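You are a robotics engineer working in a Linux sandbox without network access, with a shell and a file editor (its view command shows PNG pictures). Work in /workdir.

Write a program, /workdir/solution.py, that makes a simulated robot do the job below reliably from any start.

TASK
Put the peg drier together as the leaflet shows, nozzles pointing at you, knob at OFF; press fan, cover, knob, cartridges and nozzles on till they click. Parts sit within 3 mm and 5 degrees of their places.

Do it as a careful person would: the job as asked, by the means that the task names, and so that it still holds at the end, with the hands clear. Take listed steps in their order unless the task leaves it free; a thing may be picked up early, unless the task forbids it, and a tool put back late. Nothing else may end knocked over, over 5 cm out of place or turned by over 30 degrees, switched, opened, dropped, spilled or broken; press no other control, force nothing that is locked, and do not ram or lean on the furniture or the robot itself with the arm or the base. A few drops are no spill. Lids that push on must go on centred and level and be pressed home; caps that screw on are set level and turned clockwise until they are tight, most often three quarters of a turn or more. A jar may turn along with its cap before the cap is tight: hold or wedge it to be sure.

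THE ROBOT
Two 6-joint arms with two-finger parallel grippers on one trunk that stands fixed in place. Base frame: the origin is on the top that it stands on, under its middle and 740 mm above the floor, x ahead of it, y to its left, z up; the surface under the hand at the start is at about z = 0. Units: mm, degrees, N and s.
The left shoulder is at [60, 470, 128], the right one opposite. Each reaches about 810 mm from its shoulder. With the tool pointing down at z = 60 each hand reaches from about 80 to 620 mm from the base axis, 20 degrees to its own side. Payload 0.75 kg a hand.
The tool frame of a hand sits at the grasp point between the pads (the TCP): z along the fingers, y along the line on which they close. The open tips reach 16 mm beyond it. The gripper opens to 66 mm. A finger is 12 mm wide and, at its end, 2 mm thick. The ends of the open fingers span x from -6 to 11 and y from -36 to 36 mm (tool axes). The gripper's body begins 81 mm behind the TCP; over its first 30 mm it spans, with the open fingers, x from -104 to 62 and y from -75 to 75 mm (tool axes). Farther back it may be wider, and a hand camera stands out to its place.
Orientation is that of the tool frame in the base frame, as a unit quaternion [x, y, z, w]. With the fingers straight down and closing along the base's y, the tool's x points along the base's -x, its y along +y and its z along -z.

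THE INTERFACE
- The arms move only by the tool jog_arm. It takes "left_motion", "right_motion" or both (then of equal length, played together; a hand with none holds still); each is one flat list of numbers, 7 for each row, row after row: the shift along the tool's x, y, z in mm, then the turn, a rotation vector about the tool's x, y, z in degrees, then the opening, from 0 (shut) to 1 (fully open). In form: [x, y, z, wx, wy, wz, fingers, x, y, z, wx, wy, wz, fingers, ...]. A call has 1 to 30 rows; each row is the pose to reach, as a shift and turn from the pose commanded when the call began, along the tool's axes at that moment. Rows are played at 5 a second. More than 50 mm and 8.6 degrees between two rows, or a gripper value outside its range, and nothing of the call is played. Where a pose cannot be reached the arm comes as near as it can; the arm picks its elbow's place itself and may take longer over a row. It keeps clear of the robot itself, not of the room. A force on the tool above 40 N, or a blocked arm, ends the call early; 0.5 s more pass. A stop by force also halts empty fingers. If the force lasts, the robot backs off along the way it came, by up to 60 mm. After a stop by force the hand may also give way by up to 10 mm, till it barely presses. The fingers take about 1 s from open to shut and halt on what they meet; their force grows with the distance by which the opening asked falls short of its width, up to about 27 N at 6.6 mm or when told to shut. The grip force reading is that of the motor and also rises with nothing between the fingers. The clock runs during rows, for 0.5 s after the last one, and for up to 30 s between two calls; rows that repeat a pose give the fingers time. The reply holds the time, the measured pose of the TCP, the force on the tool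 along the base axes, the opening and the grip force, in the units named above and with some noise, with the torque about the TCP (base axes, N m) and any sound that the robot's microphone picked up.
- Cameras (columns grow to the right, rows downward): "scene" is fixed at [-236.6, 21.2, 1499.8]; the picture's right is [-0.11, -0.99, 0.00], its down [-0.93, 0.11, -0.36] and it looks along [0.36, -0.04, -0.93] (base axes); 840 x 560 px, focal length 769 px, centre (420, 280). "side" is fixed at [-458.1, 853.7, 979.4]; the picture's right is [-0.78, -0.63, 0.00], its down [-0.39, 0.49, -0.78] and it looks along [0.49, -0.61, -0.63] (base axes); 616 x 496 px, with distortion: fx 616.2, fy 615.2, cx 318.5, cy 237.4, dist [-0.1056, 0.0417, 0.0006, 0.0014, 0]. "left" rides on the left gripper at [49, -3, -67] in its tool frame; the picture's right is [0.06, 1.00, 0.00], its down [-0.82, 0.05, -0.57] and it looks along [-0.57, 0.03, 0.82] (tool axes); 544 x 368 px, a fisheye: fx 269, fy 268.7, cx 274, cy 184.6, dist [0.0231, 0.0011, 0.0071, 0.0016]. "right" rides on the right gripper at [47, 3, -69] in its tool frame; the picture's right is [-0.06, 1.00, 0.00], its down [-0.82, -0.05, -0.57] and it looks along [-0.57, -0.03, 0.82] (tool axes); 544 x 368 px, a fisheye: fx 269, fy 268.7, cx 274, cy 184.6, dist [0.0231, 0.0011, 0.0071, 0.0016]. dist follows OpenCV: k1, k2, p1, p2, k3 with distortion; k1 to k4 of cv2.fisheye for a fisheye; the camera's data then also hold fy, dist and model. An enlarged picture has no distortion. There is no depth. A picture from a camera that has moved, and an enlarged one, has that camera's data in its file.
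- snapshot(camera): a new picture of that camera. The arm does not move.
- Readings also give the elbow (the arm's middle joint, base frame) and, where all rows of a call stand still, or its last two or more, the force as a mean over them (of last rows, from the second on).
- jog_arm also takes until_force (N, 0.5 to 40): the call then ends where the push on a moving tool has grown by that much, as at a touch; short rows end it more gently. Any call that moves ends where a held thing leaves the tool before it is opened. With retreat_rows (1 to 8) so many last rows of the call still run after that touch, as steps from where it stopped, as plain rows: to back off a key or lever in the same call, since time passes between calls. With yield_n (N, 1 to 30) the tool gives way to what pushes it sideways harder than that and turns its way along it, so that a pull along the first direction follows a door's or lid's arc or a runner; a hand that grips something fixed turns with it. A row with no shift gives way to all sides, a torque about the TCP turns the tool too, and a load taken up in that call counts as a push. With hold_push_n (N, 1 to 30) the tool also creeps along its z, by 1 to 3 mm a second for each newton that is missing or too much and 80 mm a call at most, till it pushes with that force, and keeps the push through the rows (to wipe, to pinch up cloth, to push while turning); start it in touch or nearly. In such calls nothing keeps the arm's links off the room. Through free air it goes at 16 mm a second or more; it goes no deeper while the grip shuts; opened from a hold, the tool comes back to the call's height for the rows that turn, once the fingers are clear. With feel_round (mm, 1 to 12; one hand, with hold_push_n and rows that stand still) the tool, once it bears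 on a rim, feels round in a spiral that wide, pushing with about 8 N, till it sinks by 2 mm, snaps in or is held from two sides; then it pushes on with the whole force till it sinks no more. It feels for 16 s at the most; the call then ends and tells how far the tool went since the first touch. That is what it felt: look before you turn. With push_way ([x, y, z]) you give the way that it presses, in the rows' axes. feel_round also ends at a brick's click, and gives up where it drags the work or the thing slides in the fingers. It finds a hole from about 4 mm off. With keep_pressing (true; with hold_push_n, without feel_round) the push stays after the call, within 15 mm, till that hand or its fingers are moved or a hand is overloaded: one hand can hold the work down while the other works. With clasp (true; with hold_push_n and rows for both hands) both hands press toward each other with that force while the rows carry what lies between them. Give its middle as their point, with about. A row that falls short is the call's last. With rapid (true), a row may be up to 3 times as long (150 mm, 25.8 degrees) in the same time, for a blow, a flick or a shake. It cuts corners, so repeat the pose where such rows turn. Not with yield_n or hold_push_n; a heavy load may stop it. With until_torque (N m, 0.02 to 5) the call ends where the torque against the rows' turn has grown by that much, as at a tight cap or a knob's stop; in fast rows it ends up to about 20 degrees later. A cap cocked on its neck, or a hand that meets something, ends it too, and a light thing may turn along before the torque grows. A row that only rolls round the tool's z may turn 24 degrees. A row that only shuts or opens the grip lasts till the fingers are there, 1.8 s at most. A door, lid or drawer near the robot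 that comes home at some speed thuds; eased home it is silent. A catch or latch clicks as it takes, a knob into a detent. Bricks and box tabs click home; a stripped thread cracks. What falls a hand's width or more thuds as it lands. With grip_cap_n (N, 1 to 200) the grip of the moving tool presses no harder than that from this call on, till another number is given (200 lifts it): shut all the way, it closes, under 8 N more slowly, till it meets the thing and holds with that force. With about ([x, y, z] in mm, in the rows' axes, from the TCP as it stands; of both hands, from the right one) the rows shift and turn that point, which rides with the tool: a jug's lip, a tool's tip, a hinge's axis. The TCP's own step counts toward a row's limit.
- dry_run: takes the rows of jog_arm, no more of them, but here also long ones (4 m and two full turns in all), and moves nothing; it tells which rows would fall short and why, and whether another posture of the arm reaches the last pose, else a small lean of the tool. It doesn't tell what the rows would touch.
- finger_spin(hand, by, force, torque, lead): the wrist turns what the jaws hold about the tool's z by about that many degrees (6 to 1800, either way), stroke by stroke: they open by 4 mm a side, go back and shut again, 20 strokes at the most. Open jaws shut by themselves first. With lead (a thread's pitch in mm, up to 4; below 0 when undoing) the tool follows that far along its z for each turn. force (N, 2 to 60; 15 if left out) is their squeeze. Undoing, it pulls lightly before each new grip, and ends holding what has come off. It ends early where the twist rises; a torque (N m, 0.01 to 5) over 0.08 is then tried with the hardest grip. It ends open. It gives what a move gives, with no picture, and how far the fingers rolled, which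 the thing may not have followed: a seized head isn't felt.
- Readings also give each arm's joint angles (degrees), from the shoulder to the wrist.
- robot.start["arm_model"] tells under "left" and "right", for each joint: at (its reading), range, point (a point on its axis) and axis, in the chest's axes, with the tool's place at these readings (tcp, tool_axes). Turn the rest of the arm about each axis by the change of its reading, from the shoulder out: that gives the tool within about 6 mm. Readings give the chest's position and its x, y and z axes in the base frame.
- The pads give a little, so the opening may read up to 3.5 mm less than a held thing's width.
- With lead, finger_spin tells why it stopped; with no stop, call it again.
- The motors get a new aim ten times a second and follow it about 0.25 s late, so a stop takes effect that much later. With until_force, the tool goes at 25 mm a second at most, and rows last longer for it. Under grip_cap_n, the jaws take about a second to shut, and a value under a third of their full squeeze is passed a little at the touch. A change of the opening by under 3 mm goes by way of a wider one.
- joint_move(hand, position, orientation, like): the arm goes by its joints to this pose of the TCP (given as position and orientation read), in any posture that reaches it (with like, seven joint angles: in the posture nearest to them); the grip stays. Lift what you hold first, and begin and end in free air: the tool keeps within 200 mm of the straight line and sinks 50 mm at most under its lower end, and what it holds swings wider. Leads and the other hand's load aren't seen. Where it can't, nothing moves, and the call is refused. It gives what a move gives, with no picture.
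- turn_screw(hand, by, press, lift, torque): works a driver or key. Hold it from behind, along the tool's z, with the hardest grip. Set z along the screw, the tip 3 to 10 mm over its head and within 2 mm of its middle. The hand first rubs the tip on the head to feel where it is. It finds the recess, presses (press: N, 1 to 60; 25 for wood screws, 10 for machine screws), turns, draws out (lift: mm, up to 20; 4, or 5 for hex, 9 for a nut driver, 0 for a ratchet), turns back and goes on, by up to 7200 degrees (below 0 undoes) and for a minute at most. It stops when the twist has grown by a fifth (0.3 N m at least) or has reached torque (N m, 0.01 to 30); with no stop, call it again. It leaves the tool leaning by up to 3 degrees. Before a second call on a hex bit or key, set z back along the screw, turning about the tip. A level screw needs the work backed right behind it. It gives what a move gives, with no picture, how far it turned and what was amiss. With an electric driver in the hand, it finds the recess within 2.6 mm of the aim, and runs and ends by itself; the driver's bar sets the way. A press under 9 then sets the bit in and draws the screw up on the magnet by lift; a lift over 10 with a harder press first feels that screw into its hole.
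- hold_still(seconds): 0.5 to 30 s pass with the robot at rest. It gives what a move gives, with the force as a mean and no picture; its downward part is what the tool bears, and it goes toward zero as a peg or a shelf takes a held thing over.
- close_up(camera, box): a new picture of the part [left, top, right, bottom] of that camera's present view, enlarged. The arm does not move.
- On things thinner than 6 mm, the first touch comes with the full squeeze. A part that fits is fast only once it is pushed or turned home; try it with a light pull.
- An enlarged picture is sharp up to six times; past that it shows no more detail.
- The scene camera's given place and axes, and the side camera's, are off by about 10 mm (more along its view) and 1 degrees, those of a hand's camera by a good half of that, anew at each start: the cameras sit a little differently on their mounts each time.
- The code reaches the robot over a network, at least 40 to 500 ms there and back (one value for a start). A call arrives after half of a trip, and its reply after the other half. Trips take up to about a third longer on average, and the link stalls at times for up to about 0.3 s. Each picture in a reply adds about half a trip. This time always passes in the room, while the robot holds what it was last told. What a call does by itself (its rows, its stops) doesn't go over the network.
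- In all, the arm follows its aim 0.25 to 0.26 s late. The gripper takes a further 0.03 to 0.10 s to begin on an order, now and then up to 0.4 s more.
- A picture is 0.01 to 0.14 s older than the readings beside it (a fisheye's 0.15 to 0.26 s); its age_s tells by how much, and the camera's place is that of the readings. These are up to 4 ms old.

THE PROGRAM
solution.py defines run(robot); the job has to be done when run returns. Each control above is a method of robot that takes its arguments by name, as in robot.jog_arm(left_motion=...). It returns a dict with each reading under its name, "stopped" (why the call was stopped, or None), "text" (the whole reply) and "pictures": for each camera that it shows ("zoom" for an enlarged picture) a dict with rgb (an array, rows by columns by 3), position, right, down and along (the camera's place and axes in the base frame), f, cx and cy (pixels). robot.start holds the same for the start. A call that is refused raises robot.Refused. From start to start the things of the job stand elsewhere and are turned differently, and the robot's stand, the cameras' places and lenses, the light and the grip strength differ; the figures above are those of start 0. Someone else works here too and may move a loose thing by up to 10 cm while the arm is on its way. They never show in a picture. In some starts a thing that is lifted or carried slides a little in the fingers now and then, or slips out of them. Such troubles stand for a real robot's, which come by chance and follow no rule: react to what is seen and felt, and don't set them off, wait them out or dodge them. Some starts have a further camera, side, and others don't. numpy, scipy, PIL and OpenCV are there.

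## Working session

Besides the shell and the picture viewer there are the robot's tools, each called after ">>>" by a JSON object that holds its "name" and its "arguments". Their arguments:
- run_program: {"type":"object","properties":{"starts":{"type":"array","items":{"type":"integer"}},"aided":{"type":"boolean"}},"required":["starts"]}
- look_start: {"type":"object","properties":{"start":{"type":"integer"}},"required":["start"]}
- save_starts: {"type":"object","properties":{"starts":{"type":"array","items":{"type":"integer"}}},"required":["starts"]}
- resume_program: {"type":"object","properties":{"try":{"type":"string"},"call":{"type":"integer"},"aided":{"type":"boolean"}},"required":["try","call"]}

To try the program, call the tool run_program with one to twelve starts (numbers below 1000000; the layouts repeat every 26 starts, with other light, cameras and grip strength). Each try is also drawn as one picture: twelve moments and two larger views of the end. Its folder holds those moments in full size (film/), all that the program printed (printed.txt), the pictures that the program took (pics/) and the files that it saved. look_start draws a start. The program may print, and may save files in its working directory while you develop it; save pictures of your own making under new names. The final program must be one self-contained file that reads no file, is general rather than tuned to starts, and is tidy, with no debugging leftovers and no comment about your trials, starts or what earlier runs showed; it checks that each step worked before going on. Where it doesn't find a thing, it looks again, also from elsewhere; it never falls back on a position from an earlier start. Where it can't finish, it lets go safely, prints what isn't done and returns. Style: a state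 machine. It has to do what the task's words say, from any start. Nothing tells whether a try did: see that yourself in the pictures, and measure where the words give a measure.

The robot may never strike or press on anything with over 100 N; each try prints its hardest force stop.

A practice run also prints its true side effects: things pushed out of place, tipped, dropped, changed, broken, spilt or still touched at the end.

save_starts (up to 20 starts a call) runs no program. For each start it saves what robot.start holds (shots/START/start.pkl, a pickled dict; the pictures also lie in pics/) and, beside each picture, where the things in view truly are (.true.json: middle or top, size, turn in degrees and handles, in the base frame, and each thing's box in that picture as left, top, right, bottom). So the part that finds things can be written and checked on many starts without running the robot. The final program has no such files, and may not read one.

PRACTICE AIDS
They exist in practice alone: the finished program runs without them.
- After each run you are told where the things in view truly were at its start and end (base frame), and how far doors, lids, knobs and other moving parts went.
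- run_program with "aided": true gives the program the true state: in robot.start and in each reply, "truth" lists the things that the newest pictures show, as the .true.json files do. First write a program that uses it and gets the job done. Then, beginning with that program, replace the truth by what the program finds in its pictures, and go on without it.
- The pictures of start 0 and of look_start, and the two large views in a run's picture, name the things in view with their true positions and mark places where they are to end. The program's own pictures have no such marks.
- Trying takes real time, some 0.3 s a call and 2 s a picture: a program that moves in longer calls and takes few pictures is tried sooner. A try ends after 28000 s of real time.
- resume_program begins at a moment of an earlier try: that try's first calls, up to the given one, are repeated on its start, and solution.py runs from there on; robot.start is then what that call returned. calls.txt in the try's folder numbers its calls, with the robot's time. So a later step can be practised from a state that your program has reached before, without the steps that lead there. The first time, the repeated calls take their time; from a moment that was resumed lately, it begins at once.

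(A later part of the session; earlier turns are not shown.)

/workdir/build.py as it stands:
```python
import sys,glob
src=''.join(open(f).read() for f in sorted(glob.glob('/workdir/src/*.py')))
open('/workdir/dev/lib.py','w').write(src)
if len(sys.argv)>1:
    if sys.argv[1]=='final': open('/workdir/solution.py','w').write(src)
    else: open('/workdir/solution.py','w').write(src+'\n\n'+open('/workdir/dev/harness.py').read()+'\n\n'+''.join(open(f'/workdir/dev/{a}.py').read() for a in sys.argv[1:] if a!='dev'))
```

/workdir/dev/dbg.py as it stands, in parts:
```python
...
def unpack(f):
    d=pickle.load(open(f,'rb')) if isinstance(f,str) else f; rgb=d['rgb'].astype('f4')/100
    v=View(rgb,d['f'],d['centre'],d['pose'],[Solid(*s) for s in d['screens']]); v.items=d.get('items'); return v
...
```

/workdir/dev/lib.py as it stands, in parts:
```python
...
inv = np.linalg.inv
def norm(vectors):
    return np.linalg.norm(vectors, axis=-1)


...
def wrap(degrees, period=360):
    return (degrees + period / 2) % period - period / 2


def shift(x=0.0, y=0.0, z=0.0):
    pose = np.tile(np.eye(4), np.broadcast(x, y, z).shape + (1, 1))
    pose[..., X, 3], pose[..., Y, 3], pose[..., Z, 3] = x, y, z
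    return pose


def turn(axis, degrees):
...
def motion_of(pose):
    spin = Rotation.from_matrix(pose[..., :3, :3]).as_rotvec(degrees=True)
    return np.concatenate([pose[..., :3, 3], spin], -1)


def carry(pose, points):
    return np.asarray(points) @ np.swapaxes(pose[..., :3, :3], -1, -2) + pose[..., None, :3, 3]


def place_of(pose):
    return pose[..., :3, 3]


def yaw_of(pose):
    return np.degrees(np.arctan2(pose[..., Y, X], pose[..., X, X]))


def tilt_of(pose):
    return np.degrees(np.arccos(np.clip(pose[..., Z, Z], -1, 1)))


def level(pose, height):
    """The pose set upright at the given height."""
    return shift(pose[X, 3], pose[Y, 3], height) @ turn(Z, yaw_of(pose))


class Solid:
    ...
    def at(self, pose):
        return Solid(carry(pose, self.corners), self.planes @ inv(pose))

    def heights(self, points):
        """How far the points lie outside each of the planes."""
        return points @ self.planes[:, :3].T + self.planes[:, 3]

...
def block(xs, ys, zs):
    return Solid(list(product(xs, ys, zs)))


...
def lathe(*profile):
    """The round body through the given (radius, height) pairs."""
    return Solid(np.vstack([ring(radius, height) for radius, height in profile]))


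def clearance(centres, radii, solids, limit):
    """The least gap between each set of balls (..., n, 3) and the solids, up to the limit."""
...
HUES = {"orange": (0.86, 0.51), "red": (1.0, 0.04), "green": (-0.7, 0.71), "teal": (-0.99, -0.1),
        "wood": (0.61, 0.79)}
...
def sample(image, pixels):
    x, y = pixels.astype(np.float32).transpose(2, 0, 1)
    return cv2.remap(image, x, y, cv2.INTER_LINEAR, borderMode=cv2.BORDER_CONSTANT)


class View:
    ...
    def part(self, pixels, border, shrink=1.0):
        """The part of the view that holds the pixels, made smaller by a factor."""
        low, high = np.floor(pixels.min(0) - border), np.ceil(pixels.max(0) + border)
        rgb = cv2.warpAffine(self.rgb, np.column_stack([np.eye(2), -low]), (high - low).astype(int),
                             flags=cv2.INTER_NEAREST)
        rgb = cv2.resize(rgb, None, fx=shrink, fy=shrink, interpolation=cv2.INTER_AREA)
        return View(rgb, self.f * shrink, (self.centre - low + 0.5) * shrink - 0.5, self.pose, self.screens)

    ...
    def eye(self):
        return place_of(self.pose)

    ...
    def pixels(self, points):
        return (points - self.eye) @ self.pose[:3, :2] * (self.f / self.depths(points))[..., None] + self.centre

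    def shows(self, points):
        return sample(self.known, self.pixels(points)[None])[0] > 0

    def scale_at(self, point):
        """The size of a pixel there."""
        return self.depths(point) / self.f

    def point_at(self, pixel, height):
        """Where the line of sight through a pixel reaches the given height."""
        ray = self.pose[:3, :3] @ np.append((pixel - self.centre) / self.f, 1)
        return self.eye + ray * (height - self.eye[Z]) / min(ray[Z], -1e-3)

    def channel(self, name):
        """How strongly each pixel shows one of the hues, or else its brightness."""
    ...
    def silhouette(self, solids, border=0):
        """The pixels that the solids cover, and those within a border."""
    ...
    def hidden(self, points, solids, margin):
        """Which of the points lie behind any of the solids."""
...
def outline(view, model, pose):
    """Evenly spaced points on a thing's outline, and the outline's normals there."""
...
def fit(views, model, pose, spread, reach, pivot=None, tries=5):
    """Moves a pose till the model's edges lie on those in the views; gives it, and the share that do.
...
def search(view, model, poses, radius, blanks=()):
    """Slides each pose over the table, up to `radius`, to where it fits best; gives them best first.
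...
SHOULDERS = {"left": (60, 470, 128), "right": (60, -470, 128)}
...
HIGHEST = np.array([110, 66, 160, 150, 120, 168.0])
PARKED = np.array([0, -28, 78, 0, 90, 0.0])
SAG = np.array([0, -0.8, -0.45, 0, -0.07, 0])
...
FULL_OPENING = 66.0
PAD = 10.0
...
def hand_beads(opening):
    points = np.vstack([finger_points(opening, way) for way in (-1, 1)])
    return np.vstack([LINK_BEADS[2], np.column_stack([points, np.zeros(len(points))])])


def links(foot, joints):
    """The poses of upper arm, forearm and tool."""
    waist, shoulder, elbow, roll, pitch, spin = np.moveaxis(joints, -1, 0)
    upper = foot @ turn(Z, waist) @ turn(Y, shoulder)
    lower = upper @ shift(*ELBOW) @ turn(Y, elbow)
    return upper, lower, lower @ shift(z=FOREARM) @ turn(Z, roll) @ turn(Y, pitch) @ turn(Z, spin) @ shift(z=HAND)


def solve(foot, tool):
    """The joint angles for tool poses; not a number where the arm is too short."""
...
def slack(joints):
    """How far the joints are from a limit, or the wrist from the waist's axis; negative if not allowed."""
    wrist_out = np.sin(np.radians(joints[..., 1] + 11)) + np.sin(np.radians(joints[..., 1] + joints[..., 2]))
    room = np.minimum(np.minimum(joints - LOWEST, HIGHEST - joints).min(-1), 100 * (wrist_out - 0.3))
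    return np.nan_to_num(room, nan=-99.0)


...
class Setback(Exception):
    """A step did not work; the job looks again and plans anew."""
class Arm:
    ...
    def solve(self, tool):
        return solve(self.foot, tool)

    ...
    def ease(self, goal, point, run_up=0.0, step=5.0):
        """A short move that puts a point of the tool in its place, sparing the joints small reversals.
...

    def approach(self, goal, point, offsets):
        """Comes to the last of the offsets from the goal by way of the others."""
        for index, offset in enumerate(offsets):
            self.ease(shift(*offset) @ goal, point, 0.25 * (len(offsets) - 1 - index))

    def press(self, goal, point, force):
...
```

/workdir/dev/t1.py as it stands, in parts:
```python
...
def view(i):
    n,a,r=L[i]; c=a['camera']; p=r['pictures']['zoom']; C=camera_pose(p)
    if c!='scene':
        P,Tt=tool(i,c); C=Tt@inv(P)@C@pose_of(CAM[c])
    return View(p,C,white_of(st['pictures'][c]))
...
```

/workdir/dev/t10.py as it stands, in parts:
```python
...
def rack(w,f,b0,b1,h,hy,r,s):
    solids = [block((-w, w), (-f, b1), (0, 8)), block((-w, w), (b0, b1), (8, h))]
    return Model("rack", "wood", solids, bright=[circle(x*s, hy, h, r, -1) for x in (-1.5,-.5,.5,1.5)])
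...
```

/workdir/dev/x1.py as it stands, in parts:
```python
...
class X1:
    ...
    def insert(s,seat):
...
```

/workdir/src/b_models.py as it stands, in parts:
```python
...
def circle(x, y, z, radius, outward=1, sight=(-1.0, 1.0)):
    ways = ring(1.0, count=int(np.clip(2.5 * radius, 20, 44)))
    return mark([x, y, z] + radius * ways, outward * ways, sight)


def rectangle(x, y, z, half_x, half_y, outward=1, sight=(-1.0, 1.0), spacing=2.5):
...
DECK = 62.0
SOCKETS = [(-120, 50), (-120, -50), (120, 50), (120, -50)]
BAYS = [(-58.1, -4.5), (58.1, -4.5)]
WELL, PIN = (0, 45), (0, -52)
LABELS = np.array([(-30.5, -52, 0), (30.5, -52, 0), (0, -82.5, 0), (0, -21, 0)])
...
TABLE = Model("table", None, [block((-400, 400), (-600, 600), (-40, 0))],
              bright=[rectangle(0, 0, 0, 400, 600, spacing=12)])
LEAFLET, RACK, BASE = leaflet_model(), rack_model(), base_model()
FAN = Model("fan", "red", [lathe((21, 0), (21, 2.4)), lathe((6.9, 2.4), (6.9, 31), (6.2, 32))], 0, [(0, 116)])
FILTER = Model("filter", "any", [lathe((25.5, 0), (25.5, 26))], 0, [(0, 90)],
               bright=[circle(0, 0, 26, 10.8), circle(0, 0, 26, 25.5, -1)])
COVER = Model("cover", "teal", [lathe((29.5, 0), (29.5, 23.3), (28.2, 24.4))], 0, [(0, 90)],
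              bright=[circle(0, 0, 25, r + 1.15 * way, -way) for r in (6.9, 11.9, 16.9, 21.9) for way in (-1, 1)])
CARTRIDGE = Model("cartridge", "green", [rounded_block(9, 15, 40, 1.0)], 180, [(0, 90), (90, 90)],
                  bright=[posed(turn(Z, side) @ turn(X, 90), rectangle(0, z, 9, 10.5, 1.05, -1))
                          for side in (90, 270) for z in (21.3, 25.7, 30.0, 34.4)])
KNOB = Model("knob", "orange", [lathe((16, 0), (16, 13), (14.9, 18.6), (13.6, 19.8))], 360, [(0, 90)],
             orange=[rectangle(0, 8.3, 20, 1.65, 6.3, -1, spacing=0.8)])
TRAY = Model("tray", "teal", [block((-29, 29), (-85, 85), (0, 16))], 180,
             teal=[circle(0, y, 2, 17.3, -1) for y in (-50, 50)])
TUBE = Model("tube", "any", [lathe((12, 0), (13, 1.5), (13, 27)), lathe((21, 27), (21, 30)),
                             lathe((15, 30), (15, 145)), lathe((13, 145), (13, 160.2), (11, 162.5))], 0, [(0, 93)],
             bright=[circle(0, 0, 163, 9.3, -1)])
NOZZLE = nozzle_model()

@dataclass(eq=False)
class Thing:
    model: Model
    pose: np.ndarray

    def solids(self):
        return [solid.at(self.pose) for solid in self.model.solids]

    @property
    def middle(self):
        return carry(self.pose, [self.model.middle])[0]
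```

View /workdir/v/a.png

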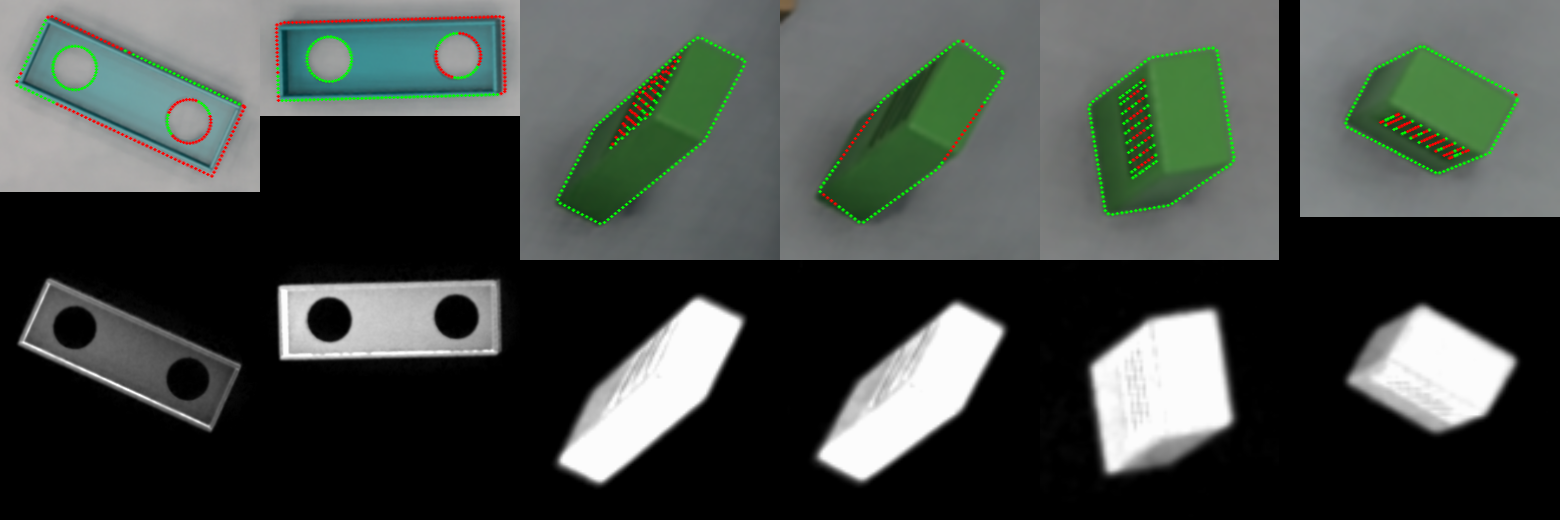

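```bash
cd /workdir && export OMP_NUM_THREADS=1 && python - <<'E'
s=open('/workdir/src/b_models.py').read()
s=s.replace("rectangle(0, z, 9, 10.5, 1.05, -1))","rectangle(0, z, 9, 10.5, 1.05, -1, (-0.7, 0.7)))")
s=s.replace('''lathe((13, 145), (13, 160.2), (11, 162.5))], 0, [(0, 93)],
             bright=''','''lathe((13, 145), (13, 160.2), (11, 162.5))],
             0, [(0, 93), (0, 65), (0, 115)], bright=''')
s=s.replace('''@dataclass(eq=False)
class Thing:
    model: Model
    pose: np.ndarray
''','''@dataclass(eq=False)
class Thing:
    model: Model
    pose: np.ndarray
    examined: bool = False
''')
s+='''
    @property
    def upright(self):
        return tilt_of(self.pose) < 10

    @property
    def corners(self):
        return carry(self.pose, self.model.corners)


def solids_of(things):
    return [solid for thing in things for solid in thing.solids()]


@dataclass(eq=False)
class Seat:
    """A part's place on the base; `entry` is how far above it the part first meets something."""
    model: Model
    pose: np.ndarray
    entry: float
    clicks: bool
    filled: bool = False


def leaflet_steps():
    """The seats in the leaflet's order, grouped into steps within which the order is free."""
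    return [[Seat(FAN, shift(*WELL, -20), 20, True)],
            [Seat(FILTER, shift(*WELL, -7), 17, False)],
            [Seat(COVER, shift(*WELL), 19, True)],
            [Seat(CARTRIDGE, shift(*bay), 14, True) for bay in BAYS],
            [Seat(KNOB, shift(*PIN), 10, True)],
            [Seat(TRAY, shift(x), 7, False) for x in (-120, 120)],
            [Seat(TUBE, shift(*socket, -20), 27, False) for socket in SOCKETS],
            [Seat(NOZZLE, shift(*socket, 125), 18, True) for socket in SOCKETS]]
'''
open('/workdir/src/b_models.py','w').write(s)

s=open('/workdir/src/d_arm.py').read()
s=s.replace("PARKED = np.array([0, -28, 78, 0, 90, 0.0])","STOWED = np.array([0, -12, 38, 0, 30, 0.0])")
s=s.replace('''    def approach(self, goal, point, offsets):
        """Comes to the last of the offsets from the goal by way of the others."""
        for index, offset in enumerate(offsets):
            self.ease(shift(*offset) @ goal, point, 0.25 * (len(offsets) - 1 - index))
''','''    def miss(self, goal, point):
        """How far a point of the tool is from where it would be at the goal."""
        return (carry(self.tool, [point]) - carry(goal, [point]))[0]

    def settle(self, goal, point, way, tolerance):
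        """Eases to the goal till a point of the tool is on the line through it along the way."""
        for _ in range(5):
            self.ease(goal, point)
            miss = self.miss(goal, point)
            if norm(np.cross(miss, way)) < tolerance and abs(miss @ way) < 2.5:
                break
''')
open('/workdir/src/d_arm.py','w').write(s)
E
cat > src/e_survey.py <<'E'


# ---------------------------------------------------------------- finding things

TRUNK = [lathe((30, 0), (30, 620)), block((-200, 60), (-105, 105), (590, 760))]
FEET = [lathe((58, 0), (58, 30))] + [
    solid.at(shift(x, y)) for x, y, _ in SHOULDERS.values()
    for solid in (lathe((105, 0), (105, 22)), lathe((80, 0), (80, 175)), block((-200, 0), (-50, 50), (0, 75)))]
FLOOR = block((-900, 1500), (-1200, 1500), (-60, -2))
WALLS = [block((400, 900), (-1200, 1500), (0, 1500)), block((-1200, 900), (-1000, -600), (0, 1500)),
         block((-900, 900), (640, 1500), (0, 300))]
CLUTTER = block((-300, 900), (-900, 1500), (-60, 170))


def find_fixture(view, model, place, yaws, radius):
    """The pose of a large thing that stands within a radius of the place, turned by one of the angles."""
    coarse = view.part(np.array([(0, 0), view.size]), 0, 1 / 3)
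    guesses = search(view, model, shift(*place) @ turn(Z, yaws), radius, view.screens)[:4]
    fits = [fit([coarse], model, guess, [10, 10, 0.3, 0.2, 0.2, 2], 8, tries=2) for guess in guesses]
    pose, agreement = max(fits, key=lambda entry: entry[1])
    if agreement < 0.35:
        raise Setback(f"the {model.name} was not found")
    return level(pose, place[Z])


def find_base(view):
    """The base's pose as the view shows it; the white labels round the knob's pin tell its front."""
    guess = find_fixture(view, BASE, (320, 0, DECK), np.arange(0, 180, 3.0), 300)
    spots = np.vstack([LABELS + step for step in product(range(-6, 7, 2), range(-4, 5, 2), [0])])
    guess = max(guess @ turn(Z, np.array([0, 180])),
                key=lambda pose: sample(view.channel("bright"), view.pixels(carry(pose, spots))[None]).mean())
    return fit([view], BASE, guess, [10, 10, 20, 0.3, 0.3, 3], 4)[0]


def clues(view, shade):
    """The pixels that may belong to a part which shows in this shade."""
    if shade in HUES:
        return view.channel(shade) > 0.15
    slope = norm(np.dstack(np.gradient(view.channel("bright"))))
    return cv2.morphologyEx(np.uint8(slope > 0.03), cv2.MORPH_CLOSE, np.ones((9, 9))) & view.known > 0


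def likeness(view, thing):
    """How far the picture shows a part's outline, and its colour within, from 0 to 1."""
    points = outline(view, thing.model, thing.pose)[0]
    inside = view.silhouette(thing.solids()) & (view.known > 0)
    if not (len(points) and inside.any()):
        return 0.0
    shown = np.mean(view.shows(points) & ~view.hidden(points, view.screens, 1.5))
    if thing.model.shade in HUES:
        coloured = clues(view, thing.model.shade)[inside]
    else:
        coloured = (view.rgb[inside].mean(1) > 0.6) == (thing.model is TUBE)
    return np.sqrt(shown) * min(1.0, coloured.mean() / 0.6)


def play_of(thing, rise=1.5):
    """How far a resting part may be off a guess, along and about upright axes."""
    if thing.upright:
        return [8, 8, rise, 0.4, 0.4, 10 if thing.model.period else 0.1]
    return [8, 8, rise, 4, 4, 10]


def squared(model, pose):
    """The pose of a round part that lies or leans, spun so that its y axis is level."""
    if model.period or tilt_of(pose) < 10:
        return pose
    return pose @ turn(Z, np.degrees(np.arctan2(-pose[Z, Y], -pose[Z, X])))


class World:
    """What stands where."""

    def __init__(self):
        self.table, self.leaflet, self.rack, self.base = (Thing(model, None) for model in (TABLE, LEAFLET, RACK, BASE))
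        self.steps, self.loose = leaflet_steps(), []
        self.seats = [seat for step in self.steps for seat in step]

    def at_seat(self, seat):
        return Thing(seat.model, self.base.pose @ seat.pose)

    @property
    def seated(self):
        return [self.at_seat(seat) for seat in self.seats if seat.filled]

    def missing(self, model):
        return sum(seat.model is model and not seat.filled for seat in self.seats) - \
            sum(thing.model is model for thing in self.loose)

    def fixtures(self):
        return [wall.at(self.table.pose) for wall in WALLS] + TRUNK + FEET + solids_of([self.leaflet, self.rack])

    def things(self, without=()):
        return solids_of(thing for thing in [self.base] + self.loose + self.seated if thing not in without)

    def obstacles(self, without=()):
        return [FLOOR] + self.fixtures() + self.things(without)

    def find_fixtures(self, view):
        arms = view.screens
        self.leaflet.pose = find_fixture(view, LEAFLET, (520, 0, 0), np.arange(-120, -59, 2.0), 200)
        self.rack.pose = find_fixture(view, RACK, (400, -300, 0), np.arange(0, 360, 4.0), 300)
        view.screens = arms + self.leaflet.solids() + FEET
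        self.table.pose = find_fixture(view, TABLE, (320, -25, 0), np.arange(-3, 3.1, 0.5), 150)
        view.screens = arms

    def floor_at(self, place):
        """The height of what a part would stand on there."""
        tops = [solid for solid in self.rack.solids()[:2] + self.base.solids()[:1]
                if solid.heights(np.append(place[:2], solid.high[Z] - 3)).max() < 0]
        return max([solid.high[Z] for solid in tops], default=0.0)

    def onto_floor(self, view, model, pose):
        """The pose slid along the line of sight till the part rests on what is under it."""
        middle, corners = carry(pose, [model.middle])[0], carry(pose, model.corners)
        lowest = corners[:, Z].min()
        foot = corners[corners[:, Z] < lowest + 3].mean(0)
        for floor in (DECK, 32, 8, 0):
            slide = view.point_at(view.pixels(middle), floor + middle[Z] - lowest) - middle
            if floor == 0 or abs(self.floor_at(foot + slide) - floor) < 3:
                return shift(*slide) @ pose

    def explanations(self, view, model, pixel, blanks):
        """Yields the ways in which a part of this kind could rest at the pixel, each after its merit."""
        for index, rest in enumerate(model.rests):
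            turns = turn(Z, np.arange(0, 360 if index else model.period + 1e-6, np.clip(500 / model.radius, 6, 15)))
            place = view.point_at(pixel, carry(rest, [model.middle])[0, Z])
            for guess in search(view, model, shift(*place[:2]) @ turns @ rest, model.radius + 8, blanks)[:3]:
                thing = Thing(model, search(view, model, self.onto_floor(view, model, guess)[None], 12, blanks)[0])
                near = view.part(view.pixels(thing.corners).clip(0, view.size), 30, 0.75)
                thing.pose, agreement = fit([near], model, thing.pose, play_of(thing, 6), 3, tries=2)
                merit = agreement * likeness(near, thing) * (1 if index == 0 else 0.9 if model.height > 35 else 0.6)
                thing.pose = squared(model, self.onto_floor(view, model, thing.pose))
                yield merit, thing

    def find_parts(self, view):
        """Looks for the parts that are not yet accounted for, and adds them to the loose ones."""
        room = view.silhouette([block((-390, 390), (-588, 588), (-1, 0)).at(self.table.pose)])
        scale = view.scale_at(view.point_at(view.size / 2, 0))
        arms, size = view.screens, int(16 / scale) | 1
        for shade, anywhere in [(hue, True) for hue in ("teal", "green", "red", "orange")] + [("any", False), ("any", True)]:
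            known = solids_of(self.loose + self.seated)
            backdrop = self.leaflet.solids() + arms + FEET * (shade == "any")
            backdrop += [] if anywhere else solids_of([self.base, self.rack])
            mask = clues(view, shade) & room & ~view.silhouette(backdrop + known, 5 / scale)
            for _ in range(16):
                models = [model for model in HOLDS if model.shade == shade and self.missing(model) > 0]
                _, density, _, pixel = cv2.minMaxLoc(cv2.blur(np.float32(mask), (size, size)))
                if density < 0.3 or not models:
                    break
                view.screens = arms + known
                options = [option for model in models for option in self.explanations(view, model, pixel, known)]
                merit, thing = max(options, key=lambda option: option[0])
                if merit > 0.45:
                    self.loose.append(thing)
                    known += thing.solids()
                    mask &= ~view.silhouette(thing.solids(), 6 / scale)
                else:
                    mask &= cv2.circle(np.ones(mask.shape, np.uint8), pixel, int(22 / scale), 0, -1) > 0
        view.screens = arms
E
cat > src/f_plan.py <<'E'


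# ---------------------------------------------------------------- planning

HEADINGS = np.arange(0, 360, 15.0)
LEANS = (-60, -48, -35, -25, -12, 0, 12, 25, 35, 48, 60)
FACING = -90.0


class Hold:
    """The ways to grip one kind of part: a row for each place of the pads and lean, a column for each heading.

    `widths` gives the part's width between the pads at the headings that suit it, or at any.
    """

    def __init__(self, model, places, widths, best_lean=0.0):
        self.model = model
        rows = np.array([(*place, lean, rank) for rank, place in enumerate(places) for lean in LEANS])
        aside, height, self.leans, rank = rows.T[..., None]
        self.grasps = turn(Z, HEADINGS) @ shift(aside, 0, height) @ turn(Y, 180 + self.leans) @ shift(z=-PAD)
        self.widths = np.array([widths.get(heading % 180, widths.get("any", np.inf)) for heading in HEADINGS])
        self.opening = min(max(widths.values()) + 15, FULL_OPENING)
        self.back = max(60, model.height - height.min() + 30)
        self.costs = ((self.leans - best_lean) / 30) ** 2 + rank.clip(0, 1) + np.where(np.isinf(self.widths), np.inf, 0)
        beads = np.vstack([hand_beads(self.opening), [48, 0, -68, 30]])
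        way_in = self.grasps[:, :, None] @ shift(z=np.array([0, -15, -30, -50]))
        self.costs[clearance(carry(way_in, beads[:, :3]), beads[:, 3], model.solids, 10).min(2) < 2.5] = np.inf

    def turned(self, costs, angle):
        """The costs of the grasps once the part is turned by the angle."""
        return np.roll(costs, -round(angle / 15), axis=1)

    def over_turns(self, costs):
        """The least cost of each grasp over the turns that leave the part looking the same, and that turn."""
        angles = np.arange(0, 360, self.model.period or 15)
        options = np.array([self.turned(costs, angle) for angle in angles])
        return options.min(0), angles[options.argmin(0)]


HOLDS = {hold.model: hold for hold in (
    Hold(FAN, [(0, 23)], {"any": 14}),
    Hold(FILTER, [(0, 18)], {"any": 51}),
    Hold(COVER, [(0, 16)], {"any": 59}),
    Hold(CARTRIDGE, [(0, 28)], {90: 18, 0: 30}),
    Hold(KNOB, [(0, 11)], {"any": 32}),
    Hold(TRAY, [(0, 10), (25, 10), (-25, 10)], {90: 58}),
    Hold(TUBE, [(0, 120), (0, 85)], {"any": 30}, -10),
    Hold(NOZZLE, [(0, 25)], {"any": 34}, -10),
)}


@dataclass
class Move:
    """One arm takes a part, with one of its Hold's grasps, to a pose on the table or in a seat."""
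    cost: float
    arm: Arm = None
    thing: Thing = None
    choice: tuple = None
    goal: np.ndarray = None
    seat: Seat = None


NO_MOVE = Move(np.inf)


def cheapest(moves):
    return min([NO_MOVE, *moves], key=lambda move: move.cost)


def least(costs):
    """The least of the costs, and its row and column."""
    return costs.min(), np.unravel_index(costs.argmin(), costs.shape)


def strain(joints):
    """A cost for postures near a joint's limit or at full stretch."""
    return np.where(slack(joints) > 0, 4 / (slack(joints).clip(0) + 2) + (joints[..., 2] < 35), np.inf)


def viewpoints(arm, target, distance, solids, room=25):
    """Clear postures from which the hand's camera sees the target, above the fingers, at that distance."""
    lean, heading, spin = np.array([(0, 0, spin) for spin in range(0, 360, 30)]
                                   + list(product((16, 32, 45), range(0, 360, 45), range(0, 360, 30)))).T
    sights = shift(*target) @ turn(Z, heading) @ turn(Y, 180 + lean) @ turn(Z, spin) @ shift(z=-distance)
    joints = arm.solve(sights @ inv(arm.camera @ turn(X, 12)))
    good = slack(joints) > 5
    if good.any():
        good[good] = arm.gaps(joints[good], solids, load=arm.load()) > room
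    return joints[good], lean[good]


class Planner:
    """Chooses which arm takes which part where, and how the base is turned."""

    def __init__(self, world, arms):
        self.world, self.arms = world, arms
        self.failures = []

    def costs(self, arm, model, pose, solids, lift=40.0, among=True):
        """For each grasp of a part at this pose, how awkward it is to reach, leave and lift from there."""
        hold = HOLDS[model]
        tools = pose @ hold.grasps
        joints = arm.solve(np.stack([tools, tools @ shift(z=-25), tools @ shift(z=-hold.back), shift(z=lift) @ tools], 2))
        costs = strain(joints).max(2)
        costs[(np.ptp(joints, axis=2).max(-1) > 60) | ~np.asarray(among)] = np.inf
        possible = np.isfinite(costs)
        if possible.any():
            gaps = arm.gaps(joints[possible], solids, hold.opening, limit=16).min(1)
            costs[possible] += np.where(gaps > 1.5, 16 / gaps.clip(1) - 1, np.inf)
        for tool in (tool for failed, tool in self.failures if failed is arm):
            apart = motion_of(inv(tool) @ tools.reshape(-1, 4, 4)).reshape(*costs.shape, 6)
            costs += 6 * np.exp(-(norm(apart) / 40) ** 2)
        return costs

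    def pick_costs(self, arm, thing, without=()):
        own = HOLDS[thing.model].costs
        return own + self.costs(arm, thing.model, thing.pose, self.world.obstacles([thing, *without]), among=np.isfinite(own))

    def seat_costs(self, arm, seat, solids):
        hold, well = HOLDS[seat.model], 9 * (seat.model is FAN)
        pose = shift(z=well) @ self.world.at_seat(seat).pose
        return hold.over_turns(self.costs(arm, seat.model, pose, solids, seat.entry + 30) + (hold.leans / 35) ** 4)

    def spots(self, model, arms, solids, count):
        """Roomy places on the table within the reach of all these arms, best first."""
        places = np.array(list(product(range(80, 600, 15), range(-570, 571, 15), [12.0])))
        places = places[(np.abs(carry(inv(self.world.table.pose), places)[:, :2]) < (360, 540)).all(1)]
        costs = sum(((norm(places - place_of(arm.foot)) - 400) / 200) ** 6 for arm in arms)
        places, costs = places[costs < 14], costs[costs < 14]
        gaps = clearance(places[:, None], np.array([min(model.radius, 28)]), solids, 70)
        costs, chosen = costs + np.where(gaps > 8, 100 / gaps.clip(1), np.inf), []
        while len(chosen) < count and np.isfinite(costs).any():
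            chosen += [shift(*places[costs.argmin(), :2])]
            costs[norm(places - places[costs.argmin()]) < 40] = np.inf
        return chosen

    def set_downs(self, arm, picks, onward=None, keep_out=(), without=()):
        """Yields moves that stand a part on the table; `picks` maps parts of one kind to their grasps' costs.

        `onward` is an arm that is to take the part from there, with the costs of its grasps at the seat.
        """
        picks = {thing: costs for thing, costs in picks.items() if np.isfinite(costs).any()}
        if not picks:
            return
        model = next(iter(picks)).model
        hold, arms = HOLDS[model], {arm, onward[0] if onward else arm}
        things = self.world.fixtures() + self.world.things([*without, *(picks if len(picks) == 1 else ())])
        for spot in self.spots(model, arms, things + list(keep_out), 6):
            there = {each: self.costs(each, model, spot, things + [FLOOR]) for each in arms}
            gaps = clearance(carry(spot @ turn(Z, HEADINGS), model.beads[:, :3]), model.beads[:, 3],
                             things + list(keep_out), 40)
            for angle, gap in zip(HEADINGS[gaps > 6], gaps[gaps > 6]):
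                later = (hold.costs + hold.turned(there[onward[0]], angle) + onward[1]).min() if onward else 0
                for thing, costs in picks.items():
                    cost, choice = least(costs + hold.turned(there[arm], angle))
                    yield Move(cost + later + 40 / gap, arm, thing, choice, spot @ turn(Z, angle))

    def toward(self, seat, without=()):
        """The best first move for filling a seat: straight there, or by way of the table."""
        things = [thing for thing in self.world.loose if thing.model is seat.model and thing not in without]
        picks = {arm: {thing: self.pick_costs(arm, thing, without) for thing in things} for arm in self.arms}
        places = {arm: self.seat_costs(arm, seat, self.world.obstacles(without)) for arm in self.arms}
        moves = []
        for arm, thing in product(self.arms, things):
            cost, choice = least(picks[arm][thing] + places[arm][0])
            moves += [Move(cost - 3, arm, thing, choice, seat.pose @ turn(Z, places[arm][1][choice]), seat)]
        for arm, other in product(self.arms, repeat=2):
            floor = min([costs.min() for costs in picks[arm].values()], default=np.inf) + places[other][0].min()
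            if floor + 3 < cheapest(moves).cost:
                moves += self.set_downs(arm, picks[arm], (other, places[other][0]), without=without)
        return cheapest(moves)

    def aside(self, thing, keep_out):
        """The best move that gets a part out of the way."""
        return cheapest(move for arm in self.arms
                        for move in self.set_downs(arm, {thing: self.pick_costs(arm, thing)}, keep_out=keep_out))

    def hemmed_in(self, seat, step):
        """How hard a seat would be to reach if it were the last of its step."""
        others = solids_of(self.world.at_seat(other) for other in step if other is not seat)
        solids = self.world.obstacles(self.world.loose) + others
        return min((self.seat_costs(arm, seat, solids)[0] + HOLDS[seat.model].costs).min() for arm in self.arms)

    def next_move(self, step):
        """The next move of a step, which may be to shift a part that is in the way."""
        seats = [seat for seat in step if not seat.filled]
        if len(seats) > 1:
            seats.sort(key=lambda seat: -self.hemmed_in(seat, step))
        move = self.toward(seats[0])
        if move is not NO_MOVE:
            return move
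        wanted = [thing for thing in self.world.loose if thing.model is seats[0].model] + [self.world.at_seat(seats[0])]
        for thing in sorted(self.world.loose, key=lambda thing: min(norm(thing.middle - near.middle) for near in wanted)):
            if self.toward(seats[0], [thing]) is not NO_MOVE:
                keep_out = [lathe((130, 0), (130, 60)).at(level(near.pose, 0)) for near in wanted + [thing]]
                move = self.aside(thing, keep_out)
                if move is not NO_MOVE:
                    return move
        return cheapest(self.toward(seat) for seat in seats[1:])

    def base_paths(self):
        """Ways to slide the base to a free place and turn its front to the robot, best first.

        Each comes with the poses of its first stroke, the room it sweeps and the parts that stand there.
        """
        start, fixtures = self.world.base.pose, self.world.fixtures()
        rim = np.vstack([rectangle(0, 0, z, 162, 97, spacing=20)[:, :3] for z in (-50, -12)] + [BASE.solids[0].corners])
        needed, options = wrap(FACING - yaw_of(start)), []
        for x, y, angle in product(range(255, 346, 15), range(-60, 91, 15), {needed, needed - 360 * np.sign(needed)}):
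            if abs(angle) > 200:
                continue
            turns = np.linspace(0, angle, 2 + int(abs(angle) / 5))
            slides = np.linspace(place_of(start), (x, y, DECK), 6)
            path = np.vstack([shift(*slides.T), shift(x, y, DECK) @ turn(Z, turns[1:])]) @ turn(Z, yaw_of(start))
            gaps = clearance(carry(path, rim), np.zeros(1), fixtures, 15)
            if gaps.min() < min(gaps[0] - 1, 10) or gaps[5:].min() < 10:
                continue
            swept = [BASE.solids[0].at(pose) for pose in path]
            ahead = [thing for thing in self.world.loose
                     if clearance(carry(thing.pose, thing.model.beads[:, :3]), thing.model.beads[:, 3], swept, 20) < 10]
            first = path[:6 + np.sum(np.abs(turns[1:]) <= (abs(angle) / 2 if abs(angle) > 110 else 111))]
            cost = len(ahead) + np.hypot(x - 300, y + 10) / 50 + norm(slides[-1] - slides[0]) / 100 + abs(angle) / 100
            options += [(cost, first, swept, ahead)]
        return [option[1:] for option in sorted(options, key=lambda option: option[0])]

    def pin_paths(self, path):
        """Tool poses for both arms whose shut fingers, in opposite sockets, take the base along the path."""
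        lean, heading, spin = np.array([(0, 0, spin) for spin in range(0, 360, 30)]
                                       + list(product((12, 25), range(0, 360, 45), range(0, 360, 45)))).T
        hands = turn(Z, heading) @ turn(Y, 180 + lean) @ turn(Z, spin) @ shift(-3, 0, -12)
        solids, best = self.world.obstacles([self.world.base]), (np.inf, None)
        for socket in SOCKETS:
            total, tools, others = 0.0, {}, []
            for arm, way in zip(self.arms, (1, -1)):
                tips = carry(path, [(way * socket[X], way * socket[Y], 1)])[:, 0]
                options = shift(*np.vstack([tips[0] + (0, 0, 50), tips, tips[-1] + (0, 0, 50)]).T) @ hands[:, None]
                joints = arm.solve(options)
                costs = strain(joints).max(1) + (lean / 20) ** 2
                costs[np.abs(np.diff(joints, axis=1)).max((1, 2)) > 25] = np.inf
                possible = np.isfinite(costs)
                if not possible.any():
                    break
                gaps = np.min([arm.gaps(joints[possible, k], solids + (others[k] if others else []), 0)
                               for k in range(joints.shape[1])], 0)
                costs[possible] += np.where(gaps > 8, 60 / gaps.clip(1), np.inf)
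                total, tools[arm] = total + costs.min(), options[costs.argmin()]
                others = [arm.solids(posture) for posture in joints[costs.argmin()]] if np.isfinite(total) else []
            else:
                best = min(best, (total, tools), key=lambda entry: entry[0])
        return best[1]

    def next_for_base(self):
        """What to do next for turning the base: a move that clears a part away, or else the hands' paths."""
        for path, swept, ahead in self.base_paths()[:12]:
            move = cheapest(self.aside(thing, swept) for thing in ahead[:1]) if ahead else NO_MOVE
            for thing in ahead[1:]:
                move = self.aside(thing, swept) if move is NO_MOVE else move
            if move is not NO_MOVE:
                return move, None
            tools = None if ahead else self.pin_paths(path)
            if tools:
                return None, (path, tools)
        raise Setback("there is no way to turn the base")
E
cat > dev/plan_test.py <<'E'
"""plays the planner through on surveyed worlds (no robot)"""
import sys,os,time; sys.path.insert(0,'/workdir/dev')
from dbg import *
import lib
MODELS={m.name:m for m in HOLDS}
class A(Arm):
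    def __init__(s,side):
        s.side=side; s.nominal=s.foot=shift(*SHOULDERS[side]); s.mount=np.eye(4); s.offsets=np.zeros(6); s.opening=66; s.held=None; s.reading=links(s.foot,STOWED)[2]
def dump(w): return dict(fix=[t.pose for t in (w.table,w.leaflet,w.rack,w.base)],loose=[(t.model.name,t.pose) for t in w.loose])
def load(d):
    w=World()
    for t,p in zip((w.table,w.leaflet,w.rack,w.base),d['fix']): t.pose=p
    w.loose=[Thing(MODELS[n],p) for n,p in d['loose']]; return w
def world(n):
    f=f'/workdir/dev/worlds/{n%26}.pkl'
    if not os.path.exists(f):
        v=unpack(f'/workdir/runs/016_start{n}/fits/016_scene1.pkl'); c=pickle.load(open(f'/workdir/runs/016_start{n}/cal.pkl','rb'))
        tb=[t for t in c['truth'] if 'base' in t['name']][0]; T=shift(*tb['centre'][:2],DECK)@turn(Z,tb['yaw']); v.pose=T@inv(find_base(v))@v.pose
        w=World(); w.base.pose=T; w.find_fixtures(v); w.find_parts(v); pickle.dump(dump(w),open(f,'wb'))
    return load(pickle.load(open(f,'rb')))
def tag(m): h=HOLDS[m.thing.model]; return f"{m.arm.side[0].upper()}{m.thing.model.name[:3]}{'' if m.thing.upright else '*'}({h.leans[m.choice[0],0]:.0f}){m.cost:.0f}"+('' if m.seat else f"->{m.goal[0,3]:.0f},{m.goal[1,3]:.0f}")
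if __name__=='__main__':
  for n in map(int,sys.argv[1:]):
    w=world(n); t0=time.time(); p=Planner(w,[A('left'),A('right')]); log=[]
    try:
      for k in range(50):
        if abs(wrap(yaw_of(w.base.pose)-FACING))>20:
            m,s=p.next_for_base()
            if s: w.base.pose=s[0][-1]; log.append(f'TURN{place_of(w.base.pose)[:2].round(0)}{yaw_of(w.base.pose):.0f}'); continue
        else:
            step=next((s for s in w.steps if not all(x.filled for x in s)),None)
            if not step: break
            m=p.next_move(step)
            if m is NO_MOVE: log.append('STUCK '+step[0].model.name); break
        log.append(tag(m))
        if m.seat: m.seat.filled=True; w.loose.remove(m.thing)
        else: m.thing.pose=m.goal
    except Setback as e: log.append(str(e).upper())
    print(n,len(log),f'{time.time()-t0:.0f}s',' '.join(log),flush=True)
E
mkdir -p dev/worlds; python build.py && (timeout 550 python dev/plan_test.py 2 5 35 10 11 14 > /tmp/a.txt 2>&1 & timeout 550 python dev/plan_test.py 16 17 18 23 24 25 > /tmp/b.txt 2>&1; wait; cat /tmp/a.txt /tmp/b.txt)
```

```text
2 21 22s Lfan(35)1 Lfil(35)2 Rcov(12)-1 Rcar(12)-1 Rnoz(-12)2->155,-135 Rcar*(-60)10->80,-225 Rcar(0)-2 Rkno(0)1 Ltra(12)3 Ltra(0)11->170,0 Rtra(12)3 Rtub(-35)-0 Rtub(-25)-1 Rtub(-12)-3 Rnoz(-12)1->170,-15 Rtub*(-60)6->185,-255 Rtub(-12)-3 Lnoz(-25)-1 Lnoz(-12)-2 Rnoz(-35)-0 Rnoz(-12)-2
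5 13 13s Lfan(0)-1 Lfil(0)-0 Lcov(0)-1 Rcar(-12)-2 Rcar(-25)-0 Rkno(-12)3 Ltra(12)3 Ltra(0)12->80,150 Rtra(25)4 Ltub(-25)-2 Rtub(-12)-3 Rtub(-25)-2 STUCK tube
35 23 23s Ltra(0)4->470,450 Lcov(0)2->440,300 Lfan(0)1->125,135 TURN[300. -15.]-90 Lfan(12)-1 Lfil(12)0 Lcov(12)-1 Rcar(12)-2 Rcar(0)-2 Rkno(0)1 Ltra(12)3 Ltra(0)11->125,-60 Rtra(12)3 Rtub(-35)-1 Rtub(-12)-3 Rtub(-25)-2 Rtub(-12)-3 Rnoz(-25)3->125,-60 Lnoz(-12)-2 Rnoz(-48)3 Rnoz(-12)-2 Rnoz*(-48)4->545,-525 Rnoz(-12)-2
10 20 17s Ltra(0)4->380,345 Lcov(0)2->500,285 TURN[285.  15.]-90 Lfan(0)-1 Lfil(0)-0 Lcov(0)-1 Rcar(0)-2 Rcar(12)-1 Rkno(0)1 Ltra(0)11->80,120 Rtra(12)4 Ltra(0)4 Rtub(-12)-3 Rtub(-35)0 Rtub(-12)-3 Rtub(-35)-1 Rnoz(-12)-2 Rnoz(-12)-2 Rnoz(-48)4 STUCK nozzle
11 12 5s Lfan(35)1 Rfil(25)1 Rcov(12)-1 Rcar(12)-1 Rcar(0)-1 Rkno(0)1 Ltra(12)3 Rtra(12)4 Rtub(-35)1 Rtub(-25)-1 Rtub(-12)-3 STUCK tube
14 18 12s Lfan(25)0 Lfil(0)-0 Lcov(0)-1 Rcar(0)-2 Rcar(-12)-1 Rkno(0)1 Ltra(12)4 Ltra(0)11->395,45 Rtra(12)4 Rtub(-25)-2 Rtub(-12)-3 Rtub(-25)-2 Rtub(-25)-2 Rnoz(-12)-2 Rnoz(-25)-1 Rnoz(-35)-0 Rnoz(-35)5->440,0 Lnoz(-12)-2
16 18 14s Rfan(25)0 Lfil(25)1 Lcov(25)-0 Rcar(25)0 Rcar(-25)-1 Rkno(0)1 Ltra(0)11->170,0 Rtra(0)4 Ltra(12)3 Ltub(-25)-1 Rtub(-12)-3 Rtub(-35)-1 Rtub(-12)-3 Rnoz(-25)-1 Rnoz(-12)3->200,-30 Lnoz(-25)-2 Rnoz(-48)4 Rnoz(0)-1
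17 23 22s Ltra(0)4->515,480 Lfil(0)1->365,405 TURN[285.  30.]-90 Lfan(0)-1 Lfil(0)-0 Lcov(0)-1 Rcar(-12)-2 Rtub(-25)2->110,-90 Rcar(25)-0 Rkno(0)1 Ltra(0)11->80,120 Rtra(12)4 Ltra(12)4 Rtub(-12)-3 Ltub(-12)-3 Rtub(-12)-3 Rtub(-35)-1 Rnoz(-25)2 Rnoz(0)-2 Rnoz(-12)2->110,90 Lnoz(-12)-2 Rnoz*(-60)8->125,-45 Lnoz(0)-2
18 24 24s Lcov(0)2->500,480 Rtub*(-48)4->440,-570 TURN[330.  15.]-174 TURN[330.  15.]-90 Lfan(12)-1 Lfil(12)-0 Lcov(12)-1 Rcar(0)-2 Rcar(-12)3->170,-15 Lcar(0)-2 Rkno(0)3 Ltra(0)11->140,-60 Rtra(12)3 Ltra(12)4 Rtub(-12)-3 Rtub(-48)2 Rtub(-12)-3 Rtub(-35)-1 Rnoz(-12)-2 Rnoz(-12)2->140,15 Lnoz(-12)-2 Rnoz*(-48)6->80,-180 Rnoz(-12)-2 STUCK nozzle
23 13 11s Lfan(25)0 Lfil(25)1 Rcov(0)-1 Rcar(12)-2 Rcar(12)-2 Rkno(0)1 Ltra(12)3 Ltra(0)12->155,15 Rtra(12)3 Rtub(-35)-1 Rtub(-25)-2 Rtub(-25)-2 STUCK tube
24 22 14s Rcar(0)1->395,-495 Rtub(-12)1->560,-480 TURN[300.  45.]-90 Lfan(0)-1 Lfil(0)-0 Lcov(12)-1 Rcar(0)-2 Rcar(-25)3->125,60 Lcar(0)-2 Rkno(0)1 Ltra(25)4 Ltra(12)3 Rtub(-12)-3 Rtub(-12)-3 Rtub(-48)2 Rtub(-35)0 Rnoz(-12)-2 Rnoz(-12)-2 Rnoz(-12)2->125,-60 Lnoz(-12)-2 Rnoz*(-60)7->80,-135 Lnoz(-25)-2
25 13 13s Lfan(25)1 Lfil(25)2 Lcov(35)1 Rcar(25)-1 Rcar(0)-2 Rkno(0)1 Ltra(12)3 Ltra(0)11->170,0 Rtra(12)3 Rtub(-48)2 Rtub(-25)-2 Rtub(-35)-1 STUCK tube
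```

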